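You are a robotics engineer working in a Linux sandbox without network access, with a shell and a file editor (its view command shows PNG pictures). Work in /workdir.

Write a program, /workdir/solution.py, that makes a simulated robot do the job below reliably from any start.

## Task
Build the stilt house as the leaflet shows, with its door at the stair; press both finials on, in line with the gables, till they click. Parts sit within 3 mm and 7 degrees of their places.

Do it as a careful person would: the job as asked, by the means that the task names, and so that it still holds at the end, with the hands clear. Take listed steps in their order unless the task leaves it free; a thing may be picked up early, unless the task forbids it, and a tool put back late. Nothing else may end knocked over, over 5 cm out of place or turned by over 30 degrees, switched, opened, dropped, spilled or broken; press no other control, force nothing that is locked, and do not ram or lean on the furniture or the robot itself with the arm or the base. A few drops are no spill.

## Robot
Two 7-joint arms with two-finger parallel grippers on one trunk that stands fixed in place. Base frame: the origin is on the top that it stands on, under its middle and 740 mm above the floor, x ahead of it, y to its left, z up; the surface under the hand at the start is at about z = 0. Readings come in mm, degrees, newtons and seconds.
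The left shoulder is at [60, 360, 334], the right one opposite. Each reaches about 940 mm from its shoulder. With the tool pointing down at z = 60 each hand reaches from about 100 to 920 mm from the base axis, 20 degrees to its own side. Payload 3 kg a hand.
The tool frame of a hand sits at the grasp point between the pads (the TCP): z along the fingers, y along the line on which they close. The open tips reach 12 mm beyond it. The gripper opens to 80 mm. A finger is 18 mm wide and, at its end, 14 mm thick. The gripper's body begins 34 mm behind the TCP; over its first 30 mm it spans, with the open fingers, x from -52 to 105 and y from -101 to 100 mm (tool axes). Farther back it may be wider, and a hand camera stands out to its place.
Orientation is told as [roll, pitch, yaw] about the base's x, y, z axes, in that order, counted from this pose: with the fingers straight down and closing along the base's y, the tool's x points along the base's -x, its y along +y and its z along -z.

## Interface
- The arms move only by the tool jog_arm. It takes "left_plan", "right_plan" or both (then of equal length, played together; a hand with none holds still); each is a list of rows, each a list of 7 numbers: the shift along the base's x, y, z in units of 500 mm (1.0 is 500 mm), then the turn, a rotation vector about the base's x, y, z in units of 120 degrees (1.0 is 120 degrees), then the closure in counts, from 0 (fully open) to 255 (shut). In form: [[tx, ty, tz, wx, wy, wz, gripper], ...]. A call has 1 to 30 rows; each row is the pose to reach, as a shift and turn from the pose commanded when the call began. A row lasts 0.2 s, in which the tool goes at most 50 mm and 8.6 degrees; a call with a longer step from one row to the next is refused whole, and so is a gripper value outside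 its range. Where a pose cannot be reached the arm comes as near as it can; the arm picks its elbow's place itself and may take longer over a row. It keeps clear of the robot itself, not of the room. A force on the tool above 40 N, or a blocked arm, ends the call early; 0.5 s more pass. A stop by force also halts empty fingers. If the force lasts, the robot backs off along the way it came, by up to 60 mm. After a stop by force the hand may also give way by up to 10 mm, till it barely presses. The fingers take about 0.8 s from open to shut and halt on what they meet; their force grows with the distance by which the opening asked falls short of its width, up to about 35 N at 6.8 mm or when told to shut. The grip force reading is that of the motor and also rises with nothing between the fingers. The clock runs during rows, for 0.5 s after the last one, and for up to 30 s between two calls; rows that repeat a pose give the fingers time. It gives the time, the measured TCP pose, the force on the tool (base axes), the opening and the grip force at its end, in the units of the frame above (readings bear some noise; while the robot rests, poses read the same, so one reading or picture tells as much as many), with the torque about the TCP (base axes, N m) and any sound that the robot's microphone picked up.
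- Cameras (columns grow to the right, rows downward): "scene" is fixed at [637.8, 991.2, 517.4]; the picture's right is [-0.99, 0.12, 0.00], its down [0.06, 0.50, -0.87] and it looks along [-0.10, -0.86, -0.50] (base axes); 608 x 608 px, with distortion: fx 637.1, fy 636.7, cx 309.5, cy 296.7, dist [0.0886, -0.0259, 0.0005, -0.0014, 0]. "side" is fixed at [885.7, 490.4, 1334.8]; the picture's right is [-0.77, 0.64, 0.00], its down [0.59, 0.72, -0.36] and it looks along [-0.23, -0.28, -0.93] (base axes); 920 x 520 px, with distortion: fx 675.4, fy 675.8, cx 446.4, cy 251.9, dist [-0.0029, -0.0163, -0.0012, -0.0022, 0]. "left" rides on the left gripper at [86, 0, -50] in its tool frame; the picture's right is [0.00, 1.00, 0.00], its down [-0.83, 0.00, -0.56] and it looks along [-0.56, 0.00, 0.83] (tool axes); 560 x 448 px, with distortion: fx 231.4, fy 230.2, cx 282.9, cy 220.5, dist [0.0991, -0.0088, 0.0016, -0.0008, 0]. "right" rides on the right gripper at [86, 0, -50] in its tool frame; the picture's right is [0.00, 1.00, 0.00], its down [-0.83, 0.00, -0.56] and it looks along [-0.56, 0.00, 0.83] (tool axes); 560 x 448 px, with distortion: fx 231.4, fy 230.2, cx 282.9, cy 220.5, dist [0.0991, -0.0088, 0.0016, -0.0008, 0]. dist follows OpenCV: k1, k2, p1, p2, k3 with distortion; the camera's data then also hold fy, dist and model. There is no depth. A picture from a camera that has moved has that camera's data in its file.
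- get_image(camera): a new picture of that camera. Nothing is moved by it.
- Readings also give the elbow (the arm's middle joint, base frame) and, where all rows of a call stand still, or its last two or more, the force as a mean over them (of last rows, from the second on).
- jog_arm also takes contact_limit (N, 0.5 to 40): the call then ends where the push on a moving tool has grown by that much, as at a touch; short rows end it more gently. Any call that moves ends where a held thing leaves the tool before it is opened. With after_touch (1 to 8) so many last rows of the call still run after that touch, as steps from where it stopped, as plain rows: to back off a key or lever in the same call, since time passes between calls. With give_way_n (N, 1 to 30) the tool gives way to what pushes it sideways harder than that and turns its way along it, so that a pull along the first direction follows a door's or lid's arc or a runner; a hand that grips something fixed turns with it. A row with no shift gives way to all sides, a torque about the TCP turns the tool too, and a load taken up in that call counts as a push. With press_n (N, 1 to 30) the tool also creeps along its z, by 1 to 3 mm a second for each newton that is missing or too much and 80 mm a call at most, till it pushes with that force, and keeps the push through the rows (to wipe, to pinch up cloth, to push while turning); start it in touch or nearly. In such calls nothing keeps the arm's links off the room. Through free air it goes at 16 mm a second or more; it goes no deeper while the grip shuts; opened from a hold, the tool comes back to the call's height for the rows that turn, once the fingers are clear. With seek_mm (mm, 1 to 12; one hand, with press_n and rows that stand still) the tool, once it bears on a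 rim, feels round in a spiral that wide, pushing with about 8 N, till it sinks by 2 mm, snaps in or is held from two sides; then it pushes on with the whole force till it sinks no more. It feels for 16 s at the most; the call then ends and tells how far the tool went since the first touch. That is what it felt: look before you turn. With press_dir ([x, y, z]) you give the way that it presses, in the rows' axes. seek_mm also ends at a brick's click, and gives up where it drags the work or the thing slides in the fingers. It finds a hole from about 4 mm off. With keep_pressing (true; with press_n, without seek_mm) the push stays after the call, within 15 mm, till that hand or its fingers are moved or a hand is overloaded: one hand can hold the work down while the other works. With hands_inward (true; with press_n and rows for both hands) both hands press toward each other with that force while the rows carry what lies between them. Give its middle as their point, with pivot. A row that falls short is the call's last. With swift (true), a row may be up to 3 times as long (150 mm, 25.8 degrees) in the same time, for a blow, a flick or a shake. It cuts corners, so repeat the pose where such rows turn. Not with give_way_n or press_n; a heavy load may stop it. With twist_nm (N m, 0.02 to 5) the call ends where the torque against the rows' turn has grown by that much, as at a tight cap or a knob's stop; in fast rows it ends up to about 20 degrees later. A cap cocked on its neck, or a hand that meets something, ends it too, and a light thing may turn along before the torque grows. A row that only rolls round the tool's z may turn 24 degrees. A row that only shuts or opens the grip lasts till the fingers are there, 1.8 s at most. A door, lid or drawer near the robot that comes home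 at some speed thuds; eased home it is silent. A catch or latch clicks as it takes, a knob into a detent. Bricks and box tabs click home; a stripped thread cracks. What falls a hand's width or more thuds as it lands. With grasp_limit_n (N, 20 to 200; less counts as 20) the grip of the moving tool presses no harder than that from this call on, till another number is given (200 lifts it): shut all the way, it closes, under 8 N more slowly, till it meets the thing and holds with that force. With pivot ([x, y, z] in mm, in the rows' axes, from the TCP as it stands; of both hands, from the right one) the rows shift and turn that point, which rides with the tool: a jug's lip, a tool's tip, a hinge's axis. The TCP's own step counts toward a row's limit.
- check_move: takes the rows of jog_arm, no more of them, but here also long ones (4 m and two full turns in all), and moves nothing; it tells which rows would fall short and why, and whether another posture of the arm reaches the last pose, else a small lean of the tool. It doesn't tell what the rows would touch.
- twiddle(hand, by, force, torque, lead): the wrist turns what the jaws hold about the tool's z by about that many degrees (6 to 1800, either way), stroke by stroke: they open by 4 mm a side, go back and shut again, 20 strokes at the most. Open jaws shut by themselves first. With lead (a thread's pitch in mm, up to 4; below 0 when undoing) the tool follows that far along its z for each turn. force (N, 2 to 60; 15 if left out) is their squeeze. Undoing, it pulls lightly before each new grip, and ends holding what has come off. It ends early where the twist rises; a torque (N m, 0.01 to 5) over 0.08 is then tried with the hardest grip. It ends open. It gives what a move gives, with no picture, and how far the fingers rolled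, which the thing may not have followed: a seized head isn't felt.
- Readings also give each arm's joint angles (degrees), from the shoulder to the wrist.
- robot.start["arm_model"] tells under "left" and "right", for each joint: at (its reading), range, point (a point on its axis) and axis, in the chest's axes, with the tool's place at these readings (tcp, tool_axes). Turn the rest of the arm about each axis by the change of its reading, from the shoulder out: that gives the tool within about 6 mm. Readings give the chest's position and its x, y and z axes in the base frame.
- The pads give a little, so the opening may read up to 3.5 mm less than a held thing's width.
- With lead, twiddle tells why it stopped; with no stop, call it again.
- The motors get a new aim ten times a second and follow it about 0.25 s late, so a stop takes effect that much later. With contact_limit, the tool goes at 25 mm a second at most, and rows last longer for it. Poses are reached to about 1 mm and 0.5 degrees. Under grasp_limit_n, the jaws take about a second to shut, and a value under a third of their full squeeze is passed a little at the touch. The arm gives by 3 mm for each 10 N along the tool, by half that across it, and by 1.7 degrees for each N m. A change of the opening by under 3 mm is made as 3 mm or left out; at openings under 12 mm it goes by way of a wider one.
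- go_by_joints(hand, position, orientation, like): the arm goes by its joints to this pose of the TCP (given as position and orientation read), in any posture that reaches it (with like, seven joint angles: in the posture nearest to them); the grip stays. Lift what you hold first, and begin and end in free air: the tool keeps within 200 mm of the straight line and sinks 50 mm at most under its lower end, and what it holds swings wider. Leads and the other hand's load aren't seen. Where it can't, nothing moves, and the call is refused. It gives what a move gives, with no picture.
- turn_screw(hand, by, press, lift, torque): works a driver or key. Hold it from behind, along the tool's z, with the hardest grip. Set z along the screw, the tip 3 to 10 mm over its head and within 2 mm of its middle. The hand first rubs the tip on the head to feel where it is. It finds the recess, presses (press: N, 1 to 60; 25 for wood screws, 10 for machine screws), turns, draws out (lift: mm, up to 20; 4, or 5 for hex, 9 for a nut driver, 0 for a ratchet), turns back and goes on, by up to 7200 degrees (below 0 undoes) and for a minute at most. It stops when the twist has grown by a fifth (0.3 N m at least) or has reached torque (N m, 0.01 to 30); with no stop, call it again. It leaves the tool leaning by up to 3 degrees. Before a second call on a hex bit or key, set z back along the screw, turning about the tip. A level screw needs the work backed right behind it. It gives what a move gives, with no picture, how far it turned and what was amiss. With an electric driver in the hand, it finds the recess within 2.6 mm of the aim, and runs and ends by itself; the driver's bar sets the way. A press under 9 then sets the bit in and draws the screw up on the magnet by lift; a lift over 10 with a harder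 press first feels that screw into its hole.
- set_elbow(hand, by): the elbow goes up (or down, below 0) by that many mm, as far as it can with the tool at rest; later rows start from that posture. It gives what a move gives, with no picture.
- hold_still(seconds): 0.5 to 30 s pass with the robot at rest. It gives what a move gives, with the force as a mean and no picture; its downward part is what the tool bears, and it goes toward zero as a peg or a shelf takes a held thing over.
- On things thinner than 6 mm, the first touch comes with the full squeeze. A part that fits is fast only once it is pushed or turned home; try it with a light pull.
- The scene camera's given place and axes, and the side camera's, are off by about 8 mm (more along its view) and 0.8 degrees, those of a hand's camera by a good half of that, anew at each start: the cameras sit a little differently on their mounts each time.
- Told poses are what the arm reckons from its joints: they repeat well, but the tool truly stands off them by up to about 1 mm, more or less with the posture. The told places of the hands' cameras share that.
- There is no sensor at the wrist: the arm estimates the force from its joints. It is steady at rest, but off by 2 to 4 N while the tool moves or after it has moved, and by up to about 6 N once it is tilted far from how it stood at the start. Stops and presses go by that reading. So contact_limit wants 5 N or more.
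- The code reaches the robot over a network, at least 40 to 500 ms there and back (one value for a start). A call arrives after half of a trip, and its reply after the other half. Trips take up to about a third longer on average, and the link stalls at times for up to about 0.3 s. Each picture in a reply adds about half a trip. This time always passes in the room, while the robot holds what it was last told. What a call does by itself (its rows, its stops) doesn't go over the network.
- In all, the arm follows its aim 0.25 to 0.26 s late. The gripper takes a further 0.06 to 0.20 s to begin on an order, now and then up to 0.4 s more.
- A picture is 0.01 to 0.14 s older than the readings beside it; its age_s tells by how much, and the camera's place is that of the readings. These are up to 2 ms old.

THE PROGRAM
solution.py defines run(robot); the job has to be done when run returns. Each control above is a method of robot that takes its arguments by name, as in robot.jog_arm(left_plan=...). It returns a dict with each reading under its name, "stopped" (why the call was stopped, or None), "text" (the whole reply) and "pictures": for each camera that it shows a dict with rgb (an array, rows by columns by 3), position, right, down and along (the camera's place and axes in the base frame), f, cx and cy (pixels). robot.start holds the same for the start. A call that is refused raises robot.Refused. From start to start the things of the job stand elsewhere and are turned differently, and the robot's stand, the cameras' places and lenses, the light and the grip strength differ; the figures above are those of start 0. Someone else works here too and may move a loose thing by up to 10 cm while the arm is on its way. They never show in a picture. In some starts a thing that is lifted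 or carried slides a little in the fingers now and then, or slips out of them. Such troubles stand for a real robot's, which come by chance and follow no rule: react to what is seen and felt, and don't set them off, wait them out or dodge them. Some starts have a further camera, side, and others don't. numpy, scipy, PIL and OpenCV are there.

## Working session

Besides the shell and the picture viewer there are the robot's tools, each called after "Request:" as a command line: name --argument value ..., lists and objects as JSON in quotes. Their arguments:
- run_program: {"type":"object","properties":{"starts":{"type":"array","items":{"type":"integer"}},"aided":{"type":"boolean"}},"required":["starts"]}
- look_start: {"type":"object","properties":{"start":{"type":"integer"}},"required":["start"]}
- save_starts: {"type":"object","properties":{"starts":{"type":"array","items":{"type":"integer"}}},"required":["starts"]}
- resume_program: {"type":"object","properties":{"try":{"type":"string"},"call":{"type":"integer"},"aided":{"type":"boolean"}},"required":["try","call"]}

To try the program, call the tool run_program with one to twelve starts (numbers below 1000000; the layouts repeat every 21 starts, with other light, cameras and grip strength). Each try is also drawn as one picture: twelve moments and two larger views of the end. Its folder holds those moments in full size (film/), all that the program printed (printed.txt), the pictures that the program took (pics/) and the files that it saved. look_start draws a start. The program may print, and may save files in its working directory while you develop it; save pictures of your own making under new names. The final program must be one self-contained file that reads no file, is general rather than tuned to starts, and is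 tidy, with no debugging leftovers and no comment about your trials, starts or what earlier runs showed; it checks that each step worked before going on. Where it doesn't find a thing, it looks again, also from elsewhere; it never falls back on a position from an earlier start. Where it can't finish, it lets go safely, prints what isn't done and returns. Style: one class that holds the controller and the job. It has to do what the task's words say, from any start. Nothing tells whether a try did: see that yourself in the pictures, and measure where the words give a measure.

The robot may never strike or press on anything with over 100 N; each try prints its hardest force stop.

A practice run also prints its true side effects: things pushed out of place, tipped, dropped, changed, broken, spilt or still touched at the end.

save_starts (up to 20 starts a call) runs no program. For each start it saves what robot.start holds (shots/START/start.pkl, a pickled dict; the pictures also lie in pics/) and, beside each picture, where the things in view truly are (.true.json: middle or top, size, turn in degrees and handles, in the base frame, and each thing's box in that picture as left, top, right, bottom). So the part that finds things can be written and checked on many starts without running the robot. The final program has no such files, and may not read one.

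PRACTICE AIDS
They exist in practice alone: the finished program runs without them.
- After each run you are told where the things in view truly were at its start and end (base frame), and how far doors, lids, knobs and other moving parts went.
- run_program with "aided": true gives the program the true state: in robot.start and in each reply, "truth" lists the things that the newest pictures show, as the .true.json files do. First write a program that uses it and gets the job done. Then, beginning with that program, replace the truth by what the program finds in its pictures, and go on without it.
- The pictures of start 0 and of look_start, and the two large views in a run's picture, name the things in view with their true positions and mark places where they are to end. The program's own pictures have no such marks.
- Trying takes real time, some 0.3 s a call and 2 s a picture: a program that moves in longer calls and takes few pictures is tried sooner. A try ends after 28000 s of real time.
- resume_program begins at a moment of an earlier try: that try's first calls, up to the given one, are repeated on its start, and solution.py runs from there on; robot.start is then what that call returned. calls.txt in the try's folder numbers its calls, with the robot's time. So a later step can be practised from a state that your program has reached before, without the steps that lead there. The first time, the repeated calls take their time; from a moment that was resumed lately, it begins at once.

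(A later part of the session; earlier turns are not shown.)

```bash
cd /workdir; cat src/p91_handle.py src/p92_job.py; cat dev/harness.py dev/logs.py dev/build.sh
```

```text
    # ------------------------------------------------------------------ picking and placing

    def house(self):
        return [self.board] + [thing for thing in self.things if thing.seat]

    def lose(self, thing, reason):
        """Puts a thing down as missing, and ends the present attempt."""
        self.miss(thing)
        raise RuntimeError(f"the {thing.kind} {reason}")

    def confirm(self, thing, views):
        """Measures a lying part anew."""
        turn = thing.kind != "jar"
        merit = self.search_about(thing, views, thing.pose, self.spread((2, 2, 0), (0, 0, 3 * turn)),
                                  self.on_level(2, 4 * turn))
        if merit < self.LEAST_MERIT:
            self.lose(thing, "is not where it was")

    def lift(self, arm, rise):
        """Takes a tool straight up, slowly at first."""
        start = arm.tool
        self.jog(arm, self.line(start, self.raised(start, 15), 5)
                 + self.line(self.raised(start, 15), self.raised(start, rise), 20))

    def grip(self, thing, plan):
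        """Comes down on a part and shuts the fingers on it."""
        arm, opening = plan.arm, plan.pick.low.opening
        tool = thing.pose @ inv(plan.grasp.pose)
        self.glide(arm, self.raised(tool, plan.pick.rise))
        if self.glide(arm, tool, 10, contact_limit=9):
            self.set_opening(arm, 0)
            if abs(arm.opening - plan.grasp.width) < 3:
                arm.load, arm.grasp, arm.width = thing, inv(arm.tool) @ thing.pose, plan.grasp.width
                return
            self.set_opening(arm, opening)
        self.lift(arm, plan.pick.rise)
        self.lose(thing, "is not felt where it was seen")

    def approach(self, plan):
        self.set_opening(plan.arm, plan.pick.low.opening)
        self.travel(plan.arm, plan.pick.top)

    def pick(self, thing, plan):
        self.approach(plan)
        self.confirm(thing, [self.look(plan.arm)])
        self.grip(thing, plan)
        self.lift(plan.arm, plan.pick.rise)

    def both_views(self, arm):
        """A view of each hand, and the house measured anew as the working hand sees it."""
        views = [self.look(arm), self.look(self.other(arm))]
        views[0].play, views[1].play = 0.15, 1.0
        self.fit(views, [(self.house(), self.spread((1.5, 1.5, 0.4), (0.02, 0.02, 0.5)))], (5, 3, 2))
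        if self.merit(self.board, views) < 0.2:
            self.lose(self.board, "is not where it was")
        return views

    def measure_load(self, arm, views, base=None):
        """Measures how a part sits in the fingers, and where the part that is to bear it is."""
        load, start = arm.load, arm.load.pose
        slack = self.spread((1.5, 0.5, 1.5), (0.7, 2, 0.7), arm.tool)
        slide = self.spread((4, 0.3, 5), (0.5, 7, 0.5), arm.tool)
        merit = self.search_about(load, views, arm.tool, slide, slack)
        if merit < self.LEAST_MERIT:
            load.pose = start
        groups = [([load], slack)]
        if base:
            groups.append(([base], self.spread((0.4, 0.4, 0.3), (0.1, 0.1, 0.3))))
        if base and base is not self.board:
            groups.append((self.without(self.house(), [base]), self.spread(0.2, 0.05)))
        self.fit(views, groups, (3, 2, 1.5, 1.5))
        arm.grasp = inv(arm.tool) @ load.pose

    def lower(self, arm, goal, entry):
        """Lowers a held part into its place. Tells how far above it the part has stopped."""
        tool = goal @ inv(arm.grasp)
        self.glide(arm, self.raised(tool, entry + 2), 5)
        self.glide(arm, self.raised(tool, -0.8), 1.5, contact_limit=8)
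        return arm.tool[2, 3] - tool[2, 3]

    def release(self, arm, access):
        arm.load = None
        self.set_opening(arm, access.low.opening)
        self.lift(arm, access.rise)

    def put_down(self, plan, pose):
        """Sets a held part down on the table."""
        arm, thing = plan.arm, plan.arm.load
        self.travel(arm, plan.place.top)
        self.measure_load(arm, [self.look(arm)])
        access = self.way_in(thing, pose)
        self.lower(arm, self.raised(pose, -2), 8)
        self.release(arm, access)
        thing.pose = pose

    def insert(self, arm, seat, twin):
        """Carries a held part over its seat and sets it in, feeling about if it does not go in."""
        thing = arm.load
        rounds = ([], [(0, 0)], [(0, 0), *self.oval(0, 0, 1.1, 6)], self.oval(0, 0, 2.2, 10))
        self.post_watcher(thing, self.way_in(thing, seat.base.pose @ seat.pose @ twin), seat.entry + 7)
        for offsets in rounds:
            self.measure_load(arm, self.both_views(arm), seat.base)
            goal = seat.base.pose @ seat.pose @ twin
            access = self.way_in(thing, goal)
            for offset in offsets:
                if self.lower(arm, self.moved(goal, (*offset, 0)), seat.entry) < 0.35 * seat.entry:
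                    self.release(arm, access)
                    thing.pose = goal
                    return
            self.glide(arm, self.raised(goal @ inv(arm.grasp), seat.entry + 7), 15)
        self.lift(arm, 30)
        raise RuntimeError(f"the {thing.kind} does not go in")

    def way_in(self, thing, goal):
        """The stances for setting a held part down at a pose."""
        plan = self.plan_move(thing, [goal])
        if not plan:
            raise RuntimeError(f"the {thing.kind} has slid too far in the fingers")
        return plan.place

    def check_seat(self, arm, thing):
        """Measures a part that was let go, and notes whether it sits in a seat."""
        anchor, pose = self.board.pose, thing.pose
        views = self.both_views(arm)
        thing.pose = self.board.pose @ inv(anchor) @ pose
        turn = 0 if thing.kind == "jar" else 3
        self.fit(views, [([thing], self.spread(1.5, (2, 2, turn)))], (4, 3, 2, 1.5, 1.5))
        self.settle(thing)
        if self.merit(thing, views) < self.LEAST_MERIT or not thing.seat:
            self.lose(thing, "is not seen in its seat")

    def sits(self, thing, seat):
        """Whether a part sits in a seat; a finial that is still loose may be turned anyhow."""
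        seen = inv(seat.base.pose @ seat.pose) @ thing.pose
        loose = seat.kind == "finial" and not seat.clicked
        turn = min(abs(self.twist(twin, seen)) for twin in thing.shape.twins)
        return (norm(seen[:3, 3] - (0, 0, 2 * loose)) < 2.5 + loose and self.lean(seen) < 6 + 4 * loose
                and (turn < 6 or loose or seat.kind == "jar"))

    def settle(self, thing):
        thing.seat = next((seat for seat in self.seats if seat.kind == thing.kind and self.sits(thing, seat)), None)

    def press_on(self, finial, seat):
        """Takes a finial that stands loose on its peg by its cross, turns it and presses it home."""
        cross = self.pose((0, 0, 25.5), (0, 0, 90)) @ self.TOOL_DOWN
        grasps = [Record(pose=inv(twin @ cross), width=4, cost=0) for twin in finial.shape.twins]
        home = seat.base.pose @ seat.pose
        twin = min(finial.shape.twins, key=lambda each: abs(self.twist(finial.pose, home @ each)))
        plan = self.plan_move(finial, [home @ twin], grasps)
        if not plan:
            raise RuntimeError("no hand can turn the finial")
        arm = plan.arm
        self.approach(plan)
        self.post_watcher(finial, plan.pick, 0)
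        self.check_seat(arm, finial)
        self.grip(finial, plan)
        turn = self.twist(finial.pose, seat.base.pose @ seat.pose @ twin)
        self.glide(arm, self.moved(arm.tool, turn=(0, 0, turn)))
        self.clicked = False
        for force in (8, 12, 16, 20, 25, 30, 30):
            self.jog(arm, [arm.tool] * 8, press_n=force)
            if self.clicked:
                break
        seat.clicked = self.clicked
        self.release(arm, plan.place)
        finial.pose = seat.base.pose @ seat.pose @ twin
        self.check_seat(arm, finial)
        if not seat.clicked:
            raise RuntimeError("the finial does not click")

    # ------------------------------------------------------------------ the job

    def make_seats(self):
        """The leaflet's steps: each part, what bears it, its place there, and how deep it goes in."""
        steps = [("stilt", "board", (x, y, 6), 0, 12) for y in (44, 2) for x in (-44, 44)]
        steps += [("floor", "board", (0, 23, 66), 0, 11),
                  ("window wall", "floor", (0, 35.5, 8), 0, 8),
                  ("door wall", "floor", (0, -35.5, 8), 0, 8),
                  ("gable", "floor", (-59.5, 0, 8), 90, 8), ("gable", "floor", (59.5, 0, 8), 90, 8),
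                  ("jar", "board", (47, -62, 13), 0, 5), ("stair", "board", (0, -53.5, 13), 0, 5),
                  ("roof", "floor", (0, 0, 40.3), 0, 12),
                  ("finial", "roof", (-57, 0, 82), 0, 8), ("finial", "roof", (57, 0, 82), 0, 8)]
        return [Record(kind=kind, base=self.of_kind(base)[0], entry=entry, clicked=False, mishaps=0,
                       pose=self.pose(place, (0, 0, yaw))) for kind, base, place, yaw, entry in steps]

    def of_kind(self, kind):
        return [thing for thing in self.things if thing.kind == kind]

    def twins(self, seat):
        """The ways in which a part may go into its seat; a finial first goes on loose, turned anyhow."""
        if seat.kind == "finial":
            return [self.pose((0, 0, 2.5), (0, 0, yaw)) for yaw in range(0, 360, 20)]
        return self.shapes[seat.kind].twins

    def goals(self, seat):
        return [seat.base.pose @ seat.pose @ twin for twin in self.twins(seat)]

    def lay_aside(self, thing, plan):
        if not self.holder(thing):
            self.pick(thing, plan)
        self.put_down(plan, plan.pose)

    def make_way(self, thing, goals):
        """Lays a part elsewhere, or one that hinders it, so that it can be brought to a goal."""
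        known = {}

        def handy(known=None):
            return self.plan_move(thing, goals, dearest=self.FAIR_COST, known=known)

        if plan := self.plan_aside(thing, lambda: handy(known)):
            return self.lay_aside(thing, plan)
        if self.holder(thing):
            return None
        places = np.array([self.middle(thing), goals[0][:3, 3]])
        loose = [each for each in self.without(self.things, [thing, *self.house()])
                 if each.kind in ("floor", "jar", "stair", "roof", "finial")]
        for other in sorted(loose, key=lambda each: cdist([self.middle(each)], places).min()
                            - each.shape.radius)[:2]:
            with self.supposing(other, self.pose((0, 0, -1000))):
                known = {}
                helps = handy(known) or self.plan_aside(thing, lambda: handy(known))
            if helps and (plan := self.plan_aside(other)):
                return self.lay_aside(other, plan)
        return None

    def choose(self, seat):
        """A part for a seat and a plan for it, after making way for it if need be."""
        for dearest in (self.FAIR_COST, self.FAIR_COST, self.FAIR_COST, np.inf):
            things = [thing for thing in self.of_kind(seat.kind) if not thing.seat]
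            things = [thing for thing in things if self.holder(thing)] or things
            things.sort(key=lambda thing: -thing.pose[0, 3])
            for thing in things:
                if plan := self.plan_move(thing, self.goals(seat), dearest=dearest):
                    return thing, plan
            self.make_way(things[0], self.goals(seat))
        raise RuntimeError(f"no grip is found for the {seat.kind}")

    def fill(self, seat):
        thing, plan = self.choose(seat)
        twin = self.twins(seat)[plan.index]
        if not self.holder(thing):
            self.post_watcher(thing, plan.place, seat.entry + 7, plan.pick)
            self.pick(thing, plan)
        self.travel(plan.arm, plan.place.top)
        seat.clicked = False
        self.insert(plan.arm, seat, twin)
        self.check_seat(plan.arm, thing)

    def occupant(self, seat):
        return next((thing for thing in self.things if thing.seat is seat), None)

    def open_seats(self):
        return [seat for seat in self.seats
                if not self.occupant(seat) or (seat.kind == "finial" and not seat.clicked)]

    def work_on(self, seat):
        """Does what is next for a seat. After a mishap the job goes on from how things then are."""
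        try:
            if self.occupant(seat):
                self.press_on(self.occupant(seat), seat)
            else:
                self.fill(seat)
        except RuntimeError as mishap:
            seat.mishaps += 1
            if seat.mishaps > 7:
                raise
            print(f"Trying again: {mishap}.")
        self.find_missing()

    def inspect(self):
        """Looks at the finished house from all round."""
        views = self.look_about(self.middle(self.board) + (0, 0, 90), 290, 40, 3)
        self.check_things(self.house(), views)
        self.find_missing()

    def build(self):
        self.take_stock()
        self.seats = self.make_seats()
        for _ in range(2):
            while seats := self.open_seats():
                self.work_on(seats[0])
            self.inspect()
            if not self.open_seats():
                break
        for arm in self.arms.values():
            self.park(arm)


def run(robot):
    StiltHouseBuilder(robot).build()


# ================= dev harness =================
import pickle, time, os, sys, traceback
np.set_printoptions(precision=1, suppress=True, linewidth=200)
class Rec:
    def __init__(s, robot): s.r = robot; s.start = robot.start; s.n = 0; s.f = open('replay.pkl', 'wb'); s.last = None; s.dump('start', {}, robot.start); s.Refused = robot.Refused; s.clock = 0
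    def dump(s, name, kw, rep):
        rep = dict(rep); rep['pictures'] = {k: dict(p, rgb=cv2.imencode('.png', p['rgb'])[1]) for k, p in (rep.get('pictures') or {}).items()}
        pickle.dump((name, kw, rep), s.f); s.f.flush()
    def __getattr__(s, name):
        def call(**kw):
            rep = getattr(s.r, name)(**kw); s.n += 1; s.dump(name, kw, rep); s.last = rep; s.clock = rep.get('clock', s.clock)
            if name != 'get_image':
                extra = [l for l in rep['text'].split('\n') if 'sound' in l or 'heard' in l or 'out of reach' in l]
                if rep.get('stopped') or extra: print(f'   [{s.n}] {name} stopped={str(rep.get("stopped"))[:150]}', *[e[:150] for e in extra])
            return rep
        return call
B = StiltHouseBuilder
def wrap(name, after=None, before=None):
    if not hasattr(B, name): return
    f = getattr(B, name)
    def g(s, *a, **k):
        c = before(s, *a, **k) if before else None
        r = f(s, *a, **k)
        if after: after(s, r, c, *a, **k)
        return r
    setattr(B, name, g)
def dd(s, a, b): return '%s %s' % s.difference(a, b)
def _merit(s, r, c, *a, **k): s.m = r
wrap('merit', _merit)
exec(open('/workdir/dev/logs.py').read())
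def plain(t): return dict(vars(t), shape=None, seat=getattr(t.seat, 'number', t.seat))
def index(s, t): return ([i for i, x in enumerate(s.things) if x is t] + [t and plain(t)])[0]
def state(s, full=False):
    arms = {h: dict(vars(a), view=None, load=index(s, a.load), sightings=a.sightings[:10] if full else []) for h, a in s.arms.items()}
    return dict(things=[plain(t) for t in s.things], missing=[plain(t) for t in s.missing], table=s.table, arms=arms, start={k: v for k, v in s.start0.items() if k != 'pictures'} if full else None)
def checkpoint(s, tag): pickle.dump(state(s, True), open(f'cp_{tag}.pkl', 'wb'))
def snapshot(s, tag, views, subjects):
    if not isinstance(s.robot, Rec): return
    st = state(s); st['views'] = [dict(vars(v), arm=v.arm.name, image=None, maps=None, tints=None, relief=None) for v in views]; st['subjects'] = [index(s, t) for t in subjects]; st['call'] = s.robot.n
    pickle.dump(('snap', tag, st), s.robot.f)
def _look(s, r, c, *a): r.call = s.robot.n
wrap('look', _look)
def caller():
    f = sys._getframe()
    while f.f_code.co_name in ('caller', '<lambda>', 'g', '<genexpr>', '<listcomp>'): f = f.f_back
    return f.f_code.co_name
wrap('merit', lambda s, r, c, t, views: caller() != 'find' and snapshot(s, caller(), views, [t]))
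wrap('fit', before=lambda s, views, groups, *a, **k: caller() != 'find' and snapshot(s, 'pre ' + caller(), views, groups[0][0] if groups else []))
def restore(robot, path):
    st = pickle.load(open(path, 'rb')); live = robot.start; robot.start = st['start']; s = B(robot); s.start0 = st['start']
    for h, a in s.arms.items(): vars(a).update(st['arms'][h])
    s.things = [Record(**dict(t, shape=s.shapes[t['kind']])) for t in st['things']]; s.board = s.of_kind('board')[0]; s.table = st.get('table'); s.missing = [Record(**dict(t, shape=s.shapes[t['kind']])) for t in st.get('missing', [])]
    for a in s.arms.values(): a.load = s.things[a.load] if isinstance(a.load, int) else None
    s.note_readings(robot.hold_still(seconds=0.5))
    for a in s.arms.values(): s.look(a)
    return s
_seats = B.make_seats
def seats(s):
    L = _seats(s)
    for k, x in enumerate(L): x.number = k
    for t in s.things:
        if isinstance(t.seat, int): t.seat = L[t.seat]
    return L[:globals().get('LIMIT', 99)]
B.make_seats = seats
def run(robot):
    robot = Rec(robot) if 'replaying' not in vars(type(robot)) else robot; t0 = time.time()
    if globals().get('RESUME'):
        s = restore(robot, RESUME); s.take_stock = lambda: None
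    else:
        s = B(robot); s.start0 = robot.start
    globals()['S'] = s
    try: (globals().get('MAIN') or B.build)(s)
    except Exception as e: print('FAIL', e if type(e) is RuntimeError else traceback.format_exc()[-900:])
    checkpoint(s, robot.n)
    print(f'END clock {robot.clock:.0f} cpu {time.process_time():.0f} real {time.time() - t0:.0f} calls {robot.n}')
    print('MISHAPS', [(x.kind, x.mishaps) for x in s.seats if x.mishaps], 'OPEN', [x.kind for x in s.open_seats()])
def _fill(s, seat, *a, **k): checkpoint(s, f'{s.robot.n}'); print(f'== {seat.kind} {seat.number} @call {s.robot.n} t={s.robot.clock:.0f}')
wrap('work_on', before=_fill)
def _find(s, r, c, kind, views, rests, near=None, level=True):
    print(f'{kind[:6]} {r[1]:.2f}', r[0] and s.middle(r[0]).round().astype(int), end='; ') if not near else print(f'   find level={level} {r[1]:.2f}', r[0] and (s.middle(r[0]).round(), r[0].pose[:3, 2].round(2).tolist()))
wrap('find', _find)
wrap('take_stock', lambda s, r, c: print('\neyes', *[dd(s, np.eye(4), a.eye) for a in s.arms.values()]))
wrap('search_about', lambda s, r, *a, **k: setattr(s, 'm', r))
wrap('approach', before=lambda s, r: print(' plan', f'{r.arm.name} c{r.cost:.0f} w{r.grasp.width} lean {s.lean(r.pick.low.tool,(0,0,-1)):.0f}/{s.lean(r.place.low.tool,(0,0,-1)):.0f} open {r.pick.low.opening:.0f}/{r.place.low.opening:.0f}'))
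wrap('confirm', lambda s, r, c, t, *a: print(f' [{s.robot.n}] confirm m{s.m:.2f}', dd(s, c, t.pose)), lambda s, t, *a: t.pose)
def _load(s, r, c, arm, views, base=None):
    m = s.m; s.merit(arm.load, views); print(f' [{s.robot.n}] load m{m:.2f}/{s.m:.2f}', dd(s, c[0], arm.grasp), 'base', base and dd(s, c[1], base.pose), 'vis', [int(s.visible_edges(v, arm.load, s.things)[3].sum()) for v in views])
wrap('measure_load', _load, lambda s, arm, views, base=None: (arm.grasp, base and base.pose))
wrap('lower', lambda s, r, c, arm, goal, *a: print(f' lower {r:.1f} F', arm.force, 'off', s.difference(goal, arm.tool @ arm.grasp)[0]))
wrap('put_down', lambda s, r, c, arm, pose: print(' put down', pose[:3, 3]))
wrap('check_seat', lambda s, r, c, arm, t: print(f' [{s.robot.n}] seat m{s.m:.2f}', dd(s, t.seat.base.pose @ t.seat.pose @ min(t.shape.twins, key=lambda w: abs(s.twist(t.seat.base.pose @ t.seat.pose @ w, t.pose))), t.pose)))
wrap('jog', lambda s, r, c, arm, poses, **k: 'press_n' in k and print(f' press {k["press_n"]} F', arm.force, (arm.tool - c)[:3, 3], arm.opening, s.clicked), lambda s, arm, *a, **k: arm.tool)
def _miss(s, t): print(f' [{s.robot.n}] MISS {t.kind} by {sys._getframe(2).f_code.co_name} m{getattr(s, "m", 0):.2f} at', s.middle(t), 'held' if s.holder(t) else '')
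wrap('miss', before=_miss)
wrap('find_missing', before=lambda s: s.missing and checkpoint(s, f'{s.robot.n}'))
wrap('best_place', lambda s, r, c, t, views, d: print(f'  [{s.robot.n}] best place {t.kind} m{r[1]:.2f} views {len(views)}', s.middle(r[0]), r[0].pose[:3, 2].round(2).tolist()))
wrap('inspect', before=lambda s: print(f'== inspect @call {s.robot.n} t={s.robot.clock:.0f}'))
wrap('check_things', before=lambda s, things, views: print('  check', *[f'{t.kind[:4]} {s.merit(t, views):.2f}/{sum(s.visible_edges(v, t, s.things)[3].sum() for v in views):.0f}' for t in things]))
#!/bin/bash
# build.sh final | dev ["extra python" | file]
cd /workdir
cat $(ls src/p*.py | LC_ALL=C sort) > solution.py
if [ "$1" != final ]; then cat dev/harness.py >> solution.py; if [ -f "$2" ]; then cat "$2" >> solution.py; else echo -e "$2" >> solution.py; fi; fi
python -c "import solution"
```

```bash
cd /workdir; cat dev/fake.py dev/ff.sh dev/dbg.py dev/rp.py dev/sn.py dev/ed.py; ls runs | tail -20; du -sh runs; df -h . | tail -1
```

```text
"""kinematic stand-in: plans the whole job on a saved layout without pictures"""
import sys; sys.path.insert(0,'/workdir/dev'); sys.path.insert(0,'/tmp')
from off import *
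from scipy.spatial import ConvexHull
from scipy.spatial.transform import Rotation
import json,traceback
def layout(s):
    th={}
    for f in sum([glob.glob(f'/workdir/shots/{k}/pics/*.true.json') for k in (s+21,s)],[]):
        for t in json.load(open(f))['things']:
            key=[k for k in th if k[0]==t['name'] and norm(np.subtract(k[1],t['centre']))<10]
            th[key[0] if key else (t['name'],tuple(t['centre']))]=t
    b=B(NS(start=pickle.load(open(f'/workdir/shots/{s}/start.pkl','rb')))); b.things=[true_thing(b,t) for t in th.values()]
    for h,a in b.arms.items(): b.make_view(a,b.robot.start['pictures'][h])
    b.table=ConvexHull([b.middle(t)[:2] for t in b.things if t.kind!='leaflet']).equations
    for r in b.RACKS: b.add_rack(r)
    if not any(t.kind=='leaflet' for t in b.things): b.things.append(b.make_thing('leaflet',b.pose((225,50,0),(0,0,0))))
    b.board=b.of_kind('board')[0]
    return b
def faked(b,log):
    b.rowcount=0
    def jog(arm,poses,**k):
        b.rowcount+=len(poses)+3
        st=b.follow(arm,poses)
        if st is None: log.append(f'!reach {arm.name}'); return False
        if poses: arm.tool,arm.joints=poses[-1],st[-1].joints
        arm.opening=80*(1-arm.closure/255) if arm.closure<255 else b.width
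        if arm.load: arm.load.pose=arm.tool@arm.grasp
        g=b.gap_between(arm,b.other(arm))
        if g<5: log.append(f'!arms {g:.0f}')
        if 'press_n' in k: b.clicked=True
        return True
    b.jog=jog
    def cp(arm,j): arm.joints=j; b.rowcount+=13; b.resets+=1; return True
    b.change_posture=cp; b.resets=0
    park=b.park; b.parks=0
    def pk(arm): b.parks+=1; park(arm)
    b.park=pk
    def look(arm): arm.view=b.changed(b.imagined_view(arm,b.other(arm)),tool=arm.tool); return arm.view
    b.look=look; b.fit=lambda *a,**k:None; b.merit=lambda *a,**k:0.9; b.search_about=lambda *a,**k:0.9; b.take_stock=lambda:None
    grip=b.grip
    def g(t,p):
        b.width=p.grasp.width; grip(t,p); a,c=p.pick.low,p.place.low
        log.append(f"{t.kind[:4]} {p.arm.name[0]} {b.lean(a.tool,(0,0,-1)):.0f}/{b.lean(c.tool,(0,0,-1)):.0f} c{p.cost:.0f}"+''.join(f' g{x:.0f}' for x in [min(b.hand_gap(e.tool,e.opening,b.standing(t)) for e in(a,c))] if x<8))
    b.grip=g
    lower=b.lower
    def l(arm,goal,entry):
        if len(b.free_spots(arm.load))>=0: log[-1]+=' v%d/%d'%tuple(b.visible_edges(a.view,arm.load,b.things)[3].sum() for a in(arm,b.other(arm)))
        return lower(arm,goal,entry)
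    b.lower=l
    pd=b.put_down
    def p(plan,pose): pd(plan,pose); log[-1]+=f' ASIDE'
    b.put_down=p
if __name__=='__main__':
    for s in map(int,sys.argv[1:]):
        b=layout(s); log=[]; faked(b,log); t0=time.time()
        try: b.build()
        except Exception as e: log.append('FAIL '+(str(e) if isinstance(e,RuntimeError) else traceback.format_exc()))
        print(s,f'{time.time()-t0:.0f}s {b.rowcount*.2:.0f}s r{b.resets} p{b.parks}','; '.join(l for l in log if not (l[:6] in('stil r','gabl r','floo l','roof l','wind r','door r') and ' g' not in l and '/0 ' not in l[-6:]+' ' and 'ASIDE' not in l)),flush=True)
#!/bin/bash
cd /workdir/dev; export OMP_NUM_THREADS=1 OPENBLAS_NUM_THREADS=1
echo ${@:-$(seq 0 20)} | tr ' ' '\n' | timeout 560 xargs -P2 -n1 python fake.py 2>&1 | sort -n
from fake import *
s=int(sys.argv[1]); b=layout(s); log=[]; faked(b,log)
def parts(a):
    T=b.standing(); return 'hand %.0f link %.0f arms %.0f load %s'%(b.hand_gap(a.tool,a.opening,T),b.link_gap(a,T),b.gap_between(a,b.other(a)),a.load and round(b.load_gap(a.load.shape,a.tool@a.grasp,T)))
def P(t): return f'{t[:3,3].round()} lean {b.lean(t,(0,0,-1)):.0f} tw {b.twist(b.TOOL_DOWN,t):.0f}'
try: b.build()
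except RuntimeError as e:
    print(e); tb=e.__traceback__
    while tb.tb_next: tb=tb.tb_next
    L=tb.tb_frame.f_locals; fn=tb.tb_frame.f_code.co_name
    for a in b.arms.values(): print(a.name,P(a.tool),a.joints.round(),parts(a))
    if fn=='travel':
        a=L['arm']; g=L['goal']; g=b.changed(a,tool=g.tool,joints=g.joints); print(' goal',P(g.tool),g.joints.round(),parts(g))
        W=[[b.leg(e,c,b.gap) for c in [[]]+list(b.porches(e))] for e in(a,g)]
        print([''.join('x' if l else '.' for l in w) for w in W])
    if fn=='way_in':
        t=L['thing']; a=b.holder(t); g=L['goal']; tool=g@inv(a.grasp); print(P(tool),b.posture_for(a,tool),b.solve(a,tool,a.joints,15),b.room_at(t,g,NS(pose=a.grasp,width=a.width),(3,5,8),.5))
    if fn=='choose':
        for t in L['things']:
            print(t.kind,b.middle(t),b.twist(np.eye(4),t.pose),'board',b.board.pose[:2,3],b.twist(np.eye(4),b.board.pose),'spots',b.free_spots(t)[:9:3],[(x.kind,b.middle(x)[:2].round()) for x in b.things if norm(b.middle(x)-b.middle(t))<230])
            out=[]
            for g in b.grasps(t.shape):
                if b.lean(t.pose@inv(g.pose),(0,0,-1))<65:
                    c,o=b.room_at(t,t.pose,g,(4,7,10),2)
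                    if o: out.append((round(b.lean(t.pose@inv(g.pose),(0,0,-1))),*[b.access(a,t,t.pose,g,o) is not None for a in b.arms.values()]))
            print(' picks',len(out),[o for o in out if o[1] or o[2]][:20])
"""offline access to recorded tries"""
from off import *
def records(run):
    run=glob.glob(f'/workdir/runs/{run}*')[0] if not run.startswith('/') else run
    f=open(run+'/replay.pkl','rb'); R=[]; SN=[]
    while True:
        try: r=pickle.load(f)
        except Exception: break
        (SN if r[0]=='snap' else R).append(r)
    return run,R,SN
def decode(rep):
    rep=dict(rep); rep['pictures']={k:dict(p,rgb=cv2.imdecode(p['rgb'],1)) for k,p in rep['pictures'].items()}; return rep
def from_state(st,start):
    b=B(NS(start=start))
    b.things=[NS(**dict(t,shape=b.shapes[t['kind']])) for t in st['things']]; b.board=([t for t in b.things if t.kind=='board']+[None])[0]
    for h,a in b.arms.items():
        vars(a).update(st['arms'][h])
        if isinstance(a.load,int): a.load=b.things[a.load]
    return b
def views_between(b,R,lo,hi):
    V={}
    for n in range(lo,hi+1):
        name,kw,rep=R[n]
        if name=='get_image': V[n]=b.make_view(b.arms[kw['camera']],decode(rep)['pictures'][kw['camera']])
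        elif 'left_position' in rep: b.note_readings(rep)
    return V
def snap(R,sn):
    """sn: a snap record -> builder, views, subject things"""
    _,tag,st=sn; b=from_state(st,st.get('start') or START(R)); V=[]
    for d in st['views']:
        pic=decode(R[d['call']][2])['pictures'][d['arm']]
        V.append(NS(**dict(d,arm=b.arms[d['arm']],maps=None,image=cv2.GaussianBlur(pic['rgb'].astype(np.float32),(0,0),0.5))))
    return b,V,[b.things[i] if isinstance(i,int) else NS(**dict(i,shape=b.shapes[i['kind']])) for i in st['subjects']]
def START(R):
    return R[0][2] if 'arm_model' in R[0][2] else pickle.load(open('/workdir/shots/0/start.pkl','rb'))
"""sn.py run:call[:tag] ..: draws the last snapshot at these calls"""
from rp import *
def show(specs,out='/workdir/v/a.png',size=300,pad=20,cols=4):
    ims=[]; L=[]; cache={}
    for spec in specs:
        name,call,*tag=spec.split(':')
        if name not in cache: cache[name]=records(name)
        run,R,SN=cache[name]
        c=[s for s in SN if s[2]['call']==int(call) and not s[1].startswith('pre') and (not tag or s[1]==tag[0])]
        b,V,T=snap(R,c[-1]); b.things=b.without(b.things,T)+T
        for v in V[:3]:
            for d in (0,1): ims.append(draw(b,v,T,crop=T,size=size,pad=pad,dots=d)); L.append(f'{spec[-10:]} {b.merit(T[0],[v]):.2f}' if d else '')
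    mosaic(ims,out,cols=cols,labels=L)
if __name__=='__main__': show(sys.argv[1:])
def sub(f,a,b):
    import glob
    f=glob.glob(f'/workdir/src/{f}*')[0] if '/' not in f else f
    s=open(f).read(); assert s.count(a)==1,(f,a,s.count(a)); open(f,'w').write(s.replace(a,b))
def method(f,name,new):
    """replaces a whole method (or deletes it)"""
    import glob,re
    f=glob.glob(f'/workdir/src/{f}*')[0]; s=open(f).read()
    m=re.search(r'(    @staticmethod\n)?    def '+name+r'\(.*?(?=\n    (def |@|# ---)|\n\ndef |\Z)',s,re.S); assert m,name
    new=new.strip('\n'); open(f,'w').write(s[:m.start()]+(new+'\n'+s[m.end():] if new else s[m.end()+1:]))
012_start0
013_start0
014_start0
015_start0
016_start0
016_start1
016_start2
016_start4
017_start0
017_start11
017_start12
017_start14
017_start15
017_start2
017_start3
017_start4
017_start5
017_start6
017_start7
017_start9
1.9G	runs
/dev/vda        252G  3.5G   78G   5% /
```

View /workdir/start0/pics/000_side.png

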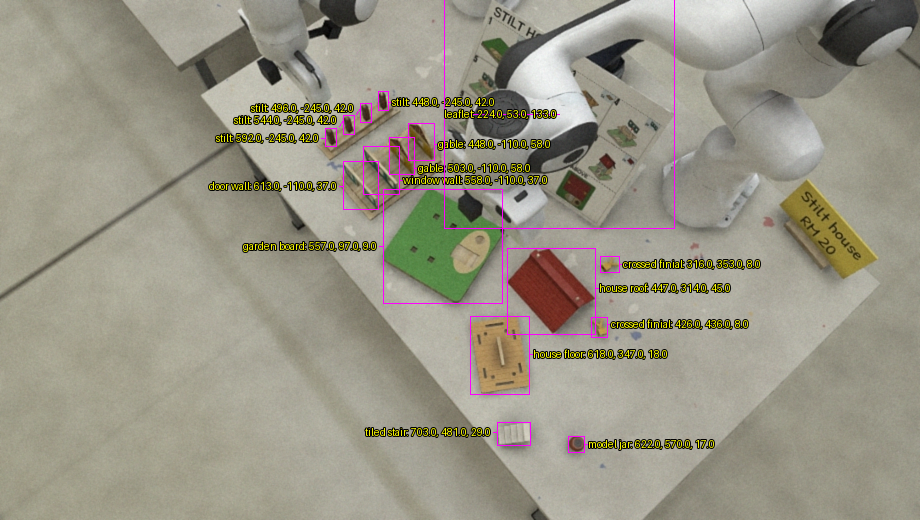

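View /workdir/start0/pics/000_scene.png

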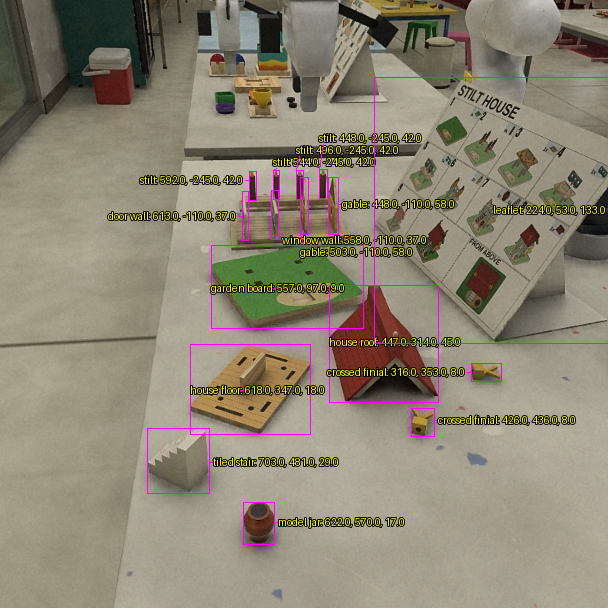

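```bash
cd /workdir; for s in 9 14; do echo "--- $s"; grep -A40 '== roof' runs/017_start$s/printed.txt | cut -c1-170 | grep -v '^ plan' | head -42; done
```

```text
--- 9
== roof 11 @call 325 t=527
 [331] confirm m0.76 [0.3 0.7 0.5] [-0.1  0.  -0. ]
 [340] load m0.82/0.76 [-0.1  0.7 -0.2] [0.  0.1 0.2] base [ 0.1  0.2 -0.2] [-0.   0.   0.1] vis [433, 224]
 [343] load m0.80/0.73 [-0.  -0.2  0.1] [ 0.1 -0.   0. ] base [-0.  -0.   0.1] [ 0.  0. -0.] vis [437, 338]
 lower -0.0 F [-0.6  0.9  3.5] off [ 0.6 -0.5 -0. ]
 [349] seat m0.80 [ 0.2 -0.2  0.2] [-0.  0.  0.]
== finial 12 @call 349 t=568
 [354] confirm m0.84 [0.3 0.1 0.1] [-0.   0.  -0.2]
   [359] jog_arm stopped=stopped in row 4 (left hand): the held thing left the tool; the commanded pose is now the measured one
 [359] MISS finial by lose m0.84 at [587.  383.1 107.6] held
Trying again: the finial has left the fingers.
   find level=True 0.67 (array([571., 418.,   8.]), [0.99, 0.16, 0.0])
  [366] best place finial m0.67 views 3 [570.8 418.2   8. ] [0.99, 0.16, 0.0]
  [372] best place finial m0.83 views 5 [570.8 418.3   8.4] [0.99, 0.16, 0.0]
  check fini 0.65/567
== finial 12 @call 372 t=608
 [377] confirm m0.84 [-0.6 -0.  -0.1] [ 0.  -0.   0.2]
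 [384] load m0.69/0.75 [-0.6  0.6  1.3] [ 0.1  0.9 -0.1] base [-0.1  0.2  0. ] [-0.  0. -0.] vis [155, 86]
 [387] load m0.74/0.70 [ 0.1  0.  -0.3] [-0.2 -0.2 -0.2] base [ 0.  0. -0.] [-0.  -0.  -0.1] vis [154, 82]
 lower -1.2 F [-0.8  1.5  3.4] off [ 0.5 -0.2 -1.2]
 [393] seat m0.59 [ 0.1 -0.5  1.6] [ 0.2 -0.  -0.1]
== finial 12 @call 393 t=640
 [403] seat m0.70 [ 0.7 -0.2  0.7] [-0.1  0.2 -0.1]
 press 8 F [-1.2  2.2  7.9] [ 0.3  0.1 -0.4] 4.0 False
 press 12 F [-1.5  2.4 11.7] [ 0.4 -0.7 -0.1] 4.0 False
   [410] jog_arm stopped=None heard: snap
 press 16 F [-2.2  2.1 15.2] [ 0.5  0.  -1.2] 4.0 True
 [414] seat m0.66 [ 0.1 -1.9  0.1] [-0.2  0.7  0.3]
== finial 13 @call 414 t=679
 [422] confirm m0.75 [ 0.2 -0.2 -0. ] [-0.  -0.  -0.1]
 [431] load m0.66/0.61 [ 0.3  0.4 -0.3] [-0.1 -0.3 -0.3] base [ 0.  -0.5 -0.1] [-0.  0. -0.] vis [188, 0]
 [434] load m0.68/0.62 [0.2 0.2 0.3] [-0.2  0.2 -0. ] base [ 0.1 -0.8 -0.1] [-0.1  0.  -0.1] vis [187, 0]
 lower -0.6 F [-0.1  0.1  3. ] off [-0.  -0.  -0.6]
 [440] seat m0.52 [-0.3 -0.3  1.5] [-0.   0.1 -0.2]
== finial 13 @call 440 t=724
--- 14
== roof 11 @call 395 t=586
 [402] confirm m0.82 [-0.9 -0.2  0.4] [ 0.  0. -0.]
 [410] load m0.77/0.73 [-0.1  0.4 -0.2] [ 0.1 -0.2 -0. ] base [-0.3 -0.1 -0. ] [ 0. -0. -0.] vis [435, 232]
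 [413] load m0.79/0.73 [0.2 0.2 0. ] [-0.   0.1 -0.1] base [-0.1 -0.   0. ] [-0.  0. -0.] vis [435, 338]
 lower -0.1 F [-1.5  0.6  1.6] off [ 0.3 -0.1 -0.1]
 [419] seat m0.77 [ 0.5  0.  -0.5] [ 0.1  0.1 -0.1]
== finial 12 @call 419 t=626
 [425] confirm m0.82 [-0.7  0.3  0.1] [-0.  -0.  -0.5]
 [433] load m0.63/0.65 [ 0.9  0.5 -1. ] [-0.1 -0.1  0. ] base [-0.3  0.  -0. ] [-0. -0.  0.] vis [203, 67]
 [436] load m0.61/0.66 [ 0.1  0.2 -0. ] [-0.   0.  -0.1] base [-0.  0.  0.] [-0.  0. -0.] vis [202, 65]
 lower -0.7 F [-1.7  0.3  2. ] off [-0.2 -0.4 -0.7]
 [442] seat m0.55 [-0.3 -0.2  1.7] [-0.1  0.2 -0.1]
== finial 12 @call 442 t=661
 [449] seat m0.71 [-0.  -0.7  0.7] [ 0.9 -0.   0.2]
 press 8 F [-1.9 -0.3  8.1] [ 0.9 -0.6 -0.4] 3.9 False
   [455] jog_arm stopped=None heard: snap
 press 12 F [-2.5 -0.3 10.9] [ 0.4  0.  -1.2] 3.9 True
 [459] seat m0.32 [-0.1 -0.3 -0.2] [ 0.1 -0.4 -0.4]
== finial 13 @call 459 t=685
 [465] confirm m0.83 [0.2 0.8 0.2] [ 0.  -0.  -0.2]
 [473] load m0.60/0.67 [ 1.1  0.3 -0.6] [-0.4  0.7 -0.5] base [-0.7 -0.2 -0.2] [ 0.1  0.2 -0.1] vis [161, 81]
 [476] load m0.60/0.63 [ 0.1 -0.3 -0.3] [-0.3  0.1 -0.1] base [-0.3 -0.5 -0. ] [ 0.   0.1 -0.3] vis [162, 84]
 lower -0.3 F [ 0.  -1.5  1.3] off [ 0.  -0.9 -0.3]
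 [482] seat m0.65 [-0.4 -0.2  1.7] [-0.1  0.1 59.8]
== finial 13 @call 482 t=720
 [489] seat m0.59 [-0.3 -0.1  1.5] [ 0.3 -0.2 60. ]
 press 8 F [-1.3 -0.9  7.3] [ 0.3 -0.4 -0.6] 3.7 False
   [495] jog_arm stopped=None heard: snap
 press 12 F [-1.   0.2 10.9] [ 0.3 -0.2 -1.2] 3.7 True
 [499] seat m0.56 [-0.   0.3  0.5] [ 0.2 -0.1  0.3]
== inspect @call 499 t=746
  check boar 0.44/831 wind 0.01/13 door 0.00/0 gabl 0.53/177 gabl 0.23/161 stil 0.06/12 stil 0.13/4 stil 0.06/8 stil 0.04/7 roof 0.75/941 floo 0.28/401 jar 0.35/145 fini 
END clock 770 cpu 88 real 1114 calls 510
MISHAPS [('stair', 2)] OPEN []
```

```bash
cd /workdir; for s in 6 14; do echo "--- $s"; grep -A32 '== stair' runs/017_start$s/printed.txt | cut -c1-190 | head -34; done; echo; grep -B8 -A8 'slid too far' runs/017_start7/printed.txt | cut -c1-190;  grep -B5 -A3 'finds no way' runs/017_start2/printed.txt | cut -c1-190
```

```text
--- 6
== stair 10 @call 279 t=490
 plan left c85 w32 lean 30/30 open 52/38
 [286] confirm m0.76 [ 0.2 -0.1 -0. ] [-0.   0.   0.1]
 [294] load m0.75/0.69 [-0.1  0.4 -0.3] [0.1 0.1 0.2] base [-0.  -0.3  0.1] [ 0.   0.  -0.1] vis [262, 80]
 [297] load m0.63/0.56 [ 0.  -0.3 -0.1] [0.1 0.  0.1] base [ 0.   0.1 -0. ] [ 0.1 -0.   0.1] vis [260, 56]
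   [299] jog_arm stopped=stopped in row 5 (left hand): the force on the tool changed by as much as was asked; the commanded pose now lies on the row's line, as far along as th
 lower 5.3 F [ 1.8  1.2 -0.6] off [-0.2  0.   5.3]
 [302] load m0.61/0.56 [-0.   0.2  0. ] [-0.1 -0.  -0.1] base [ 0.   0.1 -0. ] [0.  0.  0.1] vis [262, 55]
   [304] jog_arm stopped=stopped in row 5 (left hand): the force on the tool changed by as much as was asked; the commanded pose now lies on the row's line, as far along as th
 lower 5.1 F [ 1.8  0.2 -1.2] off [ 0.6 -0.5  5.1]
   [306] jog_arm stopped=stopped in row 3 (left hand): the force on the tool changed by as much as was asked; the commanded pose now lies on the row's line, as far along as th
 lower 5.2 F [ 2.1  0.2 -0.3] off [0.6 0.1 5.2]
   [308] jog_arm stopped=stopped in row 5 (left hand): the force on the tool changed by as much as was asked; the commanded pose now lies on the row's line, as far along as th
 lower 5.3 F [2.1 0.6 0.3] off [-0.  -0.   5.3]
   [310] jog_arm stopped=stopped in row 5 (left hand): the force on the tool changed by as much as was asked; the commanded pose now lies on the row's line, as far along as th
 lower 5.0 F [2.8 0.6 1. ] off [-0.3 -0.1  5. ]
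   [312] jog_arm stopped=stopped in row 4 (left hand): the force on the tool changed by as much as was asked; the commanded pose now lies on the row's line, as far along as th
 lower 5.1 F [1.3 0.2 0. ] off [-0.1  0.3  5.1]
   [314] jog_arm stopped=stopped in row 4 (left hand): the force on the tool changed by as much as was asked; the commanded pose now lies on the row's line, as far along as th
 lower 5.3 F [ 0.8 -0.6 -1. ] off [ 0.1 -0.2  5.3]
   [316] jog_arm stopped=stopped in row 5 (left hand): the force on the tool changed by as much as was asked; the commanded pose now lies on the row's line, as far along as th
 lower 5.1 F [ 0.3  0.9 -1.4] off [ 0.4 -0.1  5.1]
 [319] load m0.50/0.44 [ 0.1  0.1 -0. ] [ 0.  0. -0.] base [ 0.   0.1 -0. ] [ 0. -0.  0.] vis [262, 55]
   [321] jog_arm stopped=stopped in row 5 (left hand): the force on the tool changed by as much as was asked; the commanded pose now lies on the row's line, as far along as th
 lower 5.0 F [ 0.3  1.6 -0.4] off [ 0.5 -0.2  5. ]
   [323] jog_arm stopped=stopped in row 5 (left hand): the force on the tool changed by as much as was asked; the commanded pose now lies on the row's line, as far along as th
 lower 5.3 F [ 2.1  2.  -0.6] off [0.7 0.6 5.3]
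   [325] jog_arm stopped=stopped in row 5 (left hand): the force on the tool changed by as much as was asked; the commanded pose now lies on the row's line, as far along as th
 lower 5.2 F [ 1.1  1.8 -1.3] off [-0.2  0.4  5.2]
   [327] jog_arm stopped=stopped in row 5 (left hand): the force on the tool changed by as much as was asked; the commanded pose now lies on the row's line, as far along as th
 lower 4.8 F [ 0.7  1.9 -0.8] off [-0.2 -0.8  4.9]
   [329] jog_arm stopped=stopped in row 3 (left hand): the force on the tool changed by as much as was asked; the commanded pose now lies on the row's line, as far along as th
 lower 5.2 F [ 1.3  1.  -1.1] off [ 0.2 -0.   5.2]
--
--- 14
== stair 10 @call 285 t=430
 plan left c46 w32 lean 30/30 open 52/48
 [291] confirm m0.68 [-0.6  1.3  0.4] [0.  0.  0.2]
 [299] load m0.54/0.49 [-0.1 -0.  -0.6] [ 0.2 -0.9  0. ] base None vis [112]
   [301] jog_arm stopped=stopped in row 8 (left hand): the force on the tool changed by as much as was asked; the commanded pose now lies on the row's line, as far along as th
 lower 3.2 F [-0.6  0.2  1.6] off [0.2 0.1 3.3]
 put down [630. 420.   0.]
 plan left c114 w32 lean 40/40 open 52/38
 [307] confirm m0.86 [ 1.9 -0.3  0.7] [0.  0.  0.1]
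 [316] load m0.84/0.77 [ 0.3  0.5 -0.6] [-0.2  0.1  0.2] base [ 0.1  0.2 -0. ] [-0. -0. -0.] vis [215, 93]
 [319] load m0.24/0.15 [-1.7  0.1  0.1] [-0.  -1.5  0.1] base [-0.  -0.1  0. ] [-0.   0.   0.1] vis [161, 90]
   [321] jog_arm stopped=stopped in row 4 (left hand): the force on the tool changed by as much as was asked; the commanded pose now lies on the row's line, as far along as th
 lower 6.1 F [-0.8  0.6 -0.2] off [-0.2  0.   6. ]
 [324] load m0.28/0.14 [-0.3 -0.4  1.2] [0.2 1.1 0.2] base [ 0.1 -0.   0.1] [0. 0. 0.] vis [160, 91]
   [326] jog_arm stopped=stopped in row 5 (left hand): the force on the tool changed by as much as was asked; the commanded pose now lies on the row's line, as far along as th
 lower 6.4 F [-0.3 -0.1 -0.1] off [ 0.9 -0.2  6.4]
   [328] jog_arm stopped=stopped in row 4 (left hand): the force on the tool changed by as much as was asked; the commanded pose now lies on the row's line, as far along as th
 lower 6.4 F [-2.4 -0.7  1.5] off [ 0.2 -0.3  6.4]
   [330] jog_arm stopped=stopped in row 5 (left hand): the force on the tool changed by as much as was asked; the commanded pose now lies on the row's line, as far along as th
 lower 5.9 F [-1.2 -0.8  0.7] off [-0.7 -0.2  5.9]
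   [332] jog_arm stopped=stopped in row 6 (left hand): the force on the tool changed by as much as was asked; the commanded pose now lies on the row's line, as far along as th
 lower 4.7 F [2.3 0.8 1.8] off [0.2 0.  4.7]
   [334] jog_arm stopped=stopped in row 6 (left hand): the force on the tool changed by as much as was asked; the commanded pose now lies on the row's line, as far along as th
 lower 4.4 F [-0.8 -0.5  0.8] off [0.6 0.1 4.4]
   [336] jog_arm stopped=stopped in row 4 (left hand): the force on the tool changed by as much as was asked; the commanded pose now lies on the row's line, as far along as th
 lower 4.6 F [-1.2 -1.6  1.1] off [-0.7 -0.9  4.6]
   [338] jog_arm stopped=stopped in row 6 (left hand): the force on the tool changed by as much as was asked; the commanded pose now lies on the row's line, as far along as th
 lower 4.3 F [-0.7  0.7 -0.7] off [ 0.  -0.2  4.3]
 [341] load m0.43/0.45 [2.8 0.2 3.6] [ 0.4  5.6 -0.4] base [-0.  -0.1  0. ] [ 0. -0.  0.] vis [177, 97]
   [343] jog_arm stopped=stopped in row 5 (left hand): the force on the tool changed by as much as was asked; the commanded pose now lies on the row's line, as far along as th
 lower 5.5 F [ 0.1 -1.1  0.2] off [0.4 0.3 5.4]
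   [345] jog_arm stopped=stopped in row 5 (left hand): the force on the tool changed by as much as was asked; the commanded pose now lies on the row's line, as far along as th
 lower 5.5 F [ 0.6 -0.3  2.3] off [-0.4 -0.1  5.4]
--

 [52] load m0.73/0.69 [-0.6  0.1  0.1] [ 0.1 -0.8  0.2] base [-0.1  0.  -0. ] [-0.   0.1 -0. ] vis [152, 60]
 [55] load m0.73/0.67 [0.5 0.  0.2] [ 0.   0.7 -0. ] base [-0.  0.  0.] [-0.  0. -0.] vis [152, 55]
 lower -0.3 F [-1.6 -2.6  1.7] off [ 0.1  0.1 -0.3]
 [61] seat m0.68 [-0.4  0.2  0.6] [-0.1  0.1  0. ]
== stilt 1 @call 61 t=122
 plan right c28 w12 lean 0/0 open 32/28
 [66] confirm m0.90 [0.6 0.6 0.4] [ 0.  0. -0.]
 [74] load m0.62/0.67 [ 1.3  0.5 -2.6] [-0.   6.8  0. ] base [-0.1  0.1  0. ] [-0.  -0.1 -0.1] vis [148, 103]
Trying again: the stilt has slid too far in the fingers.
== stilt 1 @call 74 t=147
 [82] load m0.66/0.63 [-1.7  0.1 -0.2] [-0.  -0.9 -0.4] base [-0.   0.1 -0. ] [ 0.   0.  -0.1] vis [139, 93]
 [85] load m0.70/0.65 [-0.2  0.1  0.4] [-0.  -0.3 -0.3] base [-0.   0.   0.1] [ 0. -0. -0.] vis [128, 92]
 lower 0.1 F [-0.5 -1.3  3.6] off [-0.4 -0.   0.1]
 [91] seat m0.69 [ 0.6 -0.2  0.5] [ 0.1  0.1 -0.2]
== stilt 2 @call 91 t=174
 plan right c15 w12 lean 0/0 open 32/28
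 [94] confirm m0.89 [0.7 0.7 0.3] [ 0.  -0.   0.2]
 lower 0.5 F [1.2 1.  3.7] off [0.2 0.  0.5]
 [318] seat m0.75 [0.3 0.  0.6] [ 0.1 -0.1 -0. ]
== finial 12 @call 318 t=451
 plan left c92 w16 lean 30/60 open 36/32
 [321] confirm m0.85 [ 0.   0.3 -0.1] [ 0.  -0.   0.1]
Trying again: the left hand finds no way.
== finial 12 @call 328 t=478
 [334] load m0.79/0.74 [-0.5  0.2  0.3] [ 0.  -0.1  0.1] base [ 0.  -0.  -0.1] [ 0.1 -0.   0. ] vis [153, 81]
 [337] load m0.82/0.75 [0.1 0.  0.1] [ 0.1 -0.  -0. ] base [-0.   0.1 -0. ] [0.1 0.  0. ] vis [153, 85]
```

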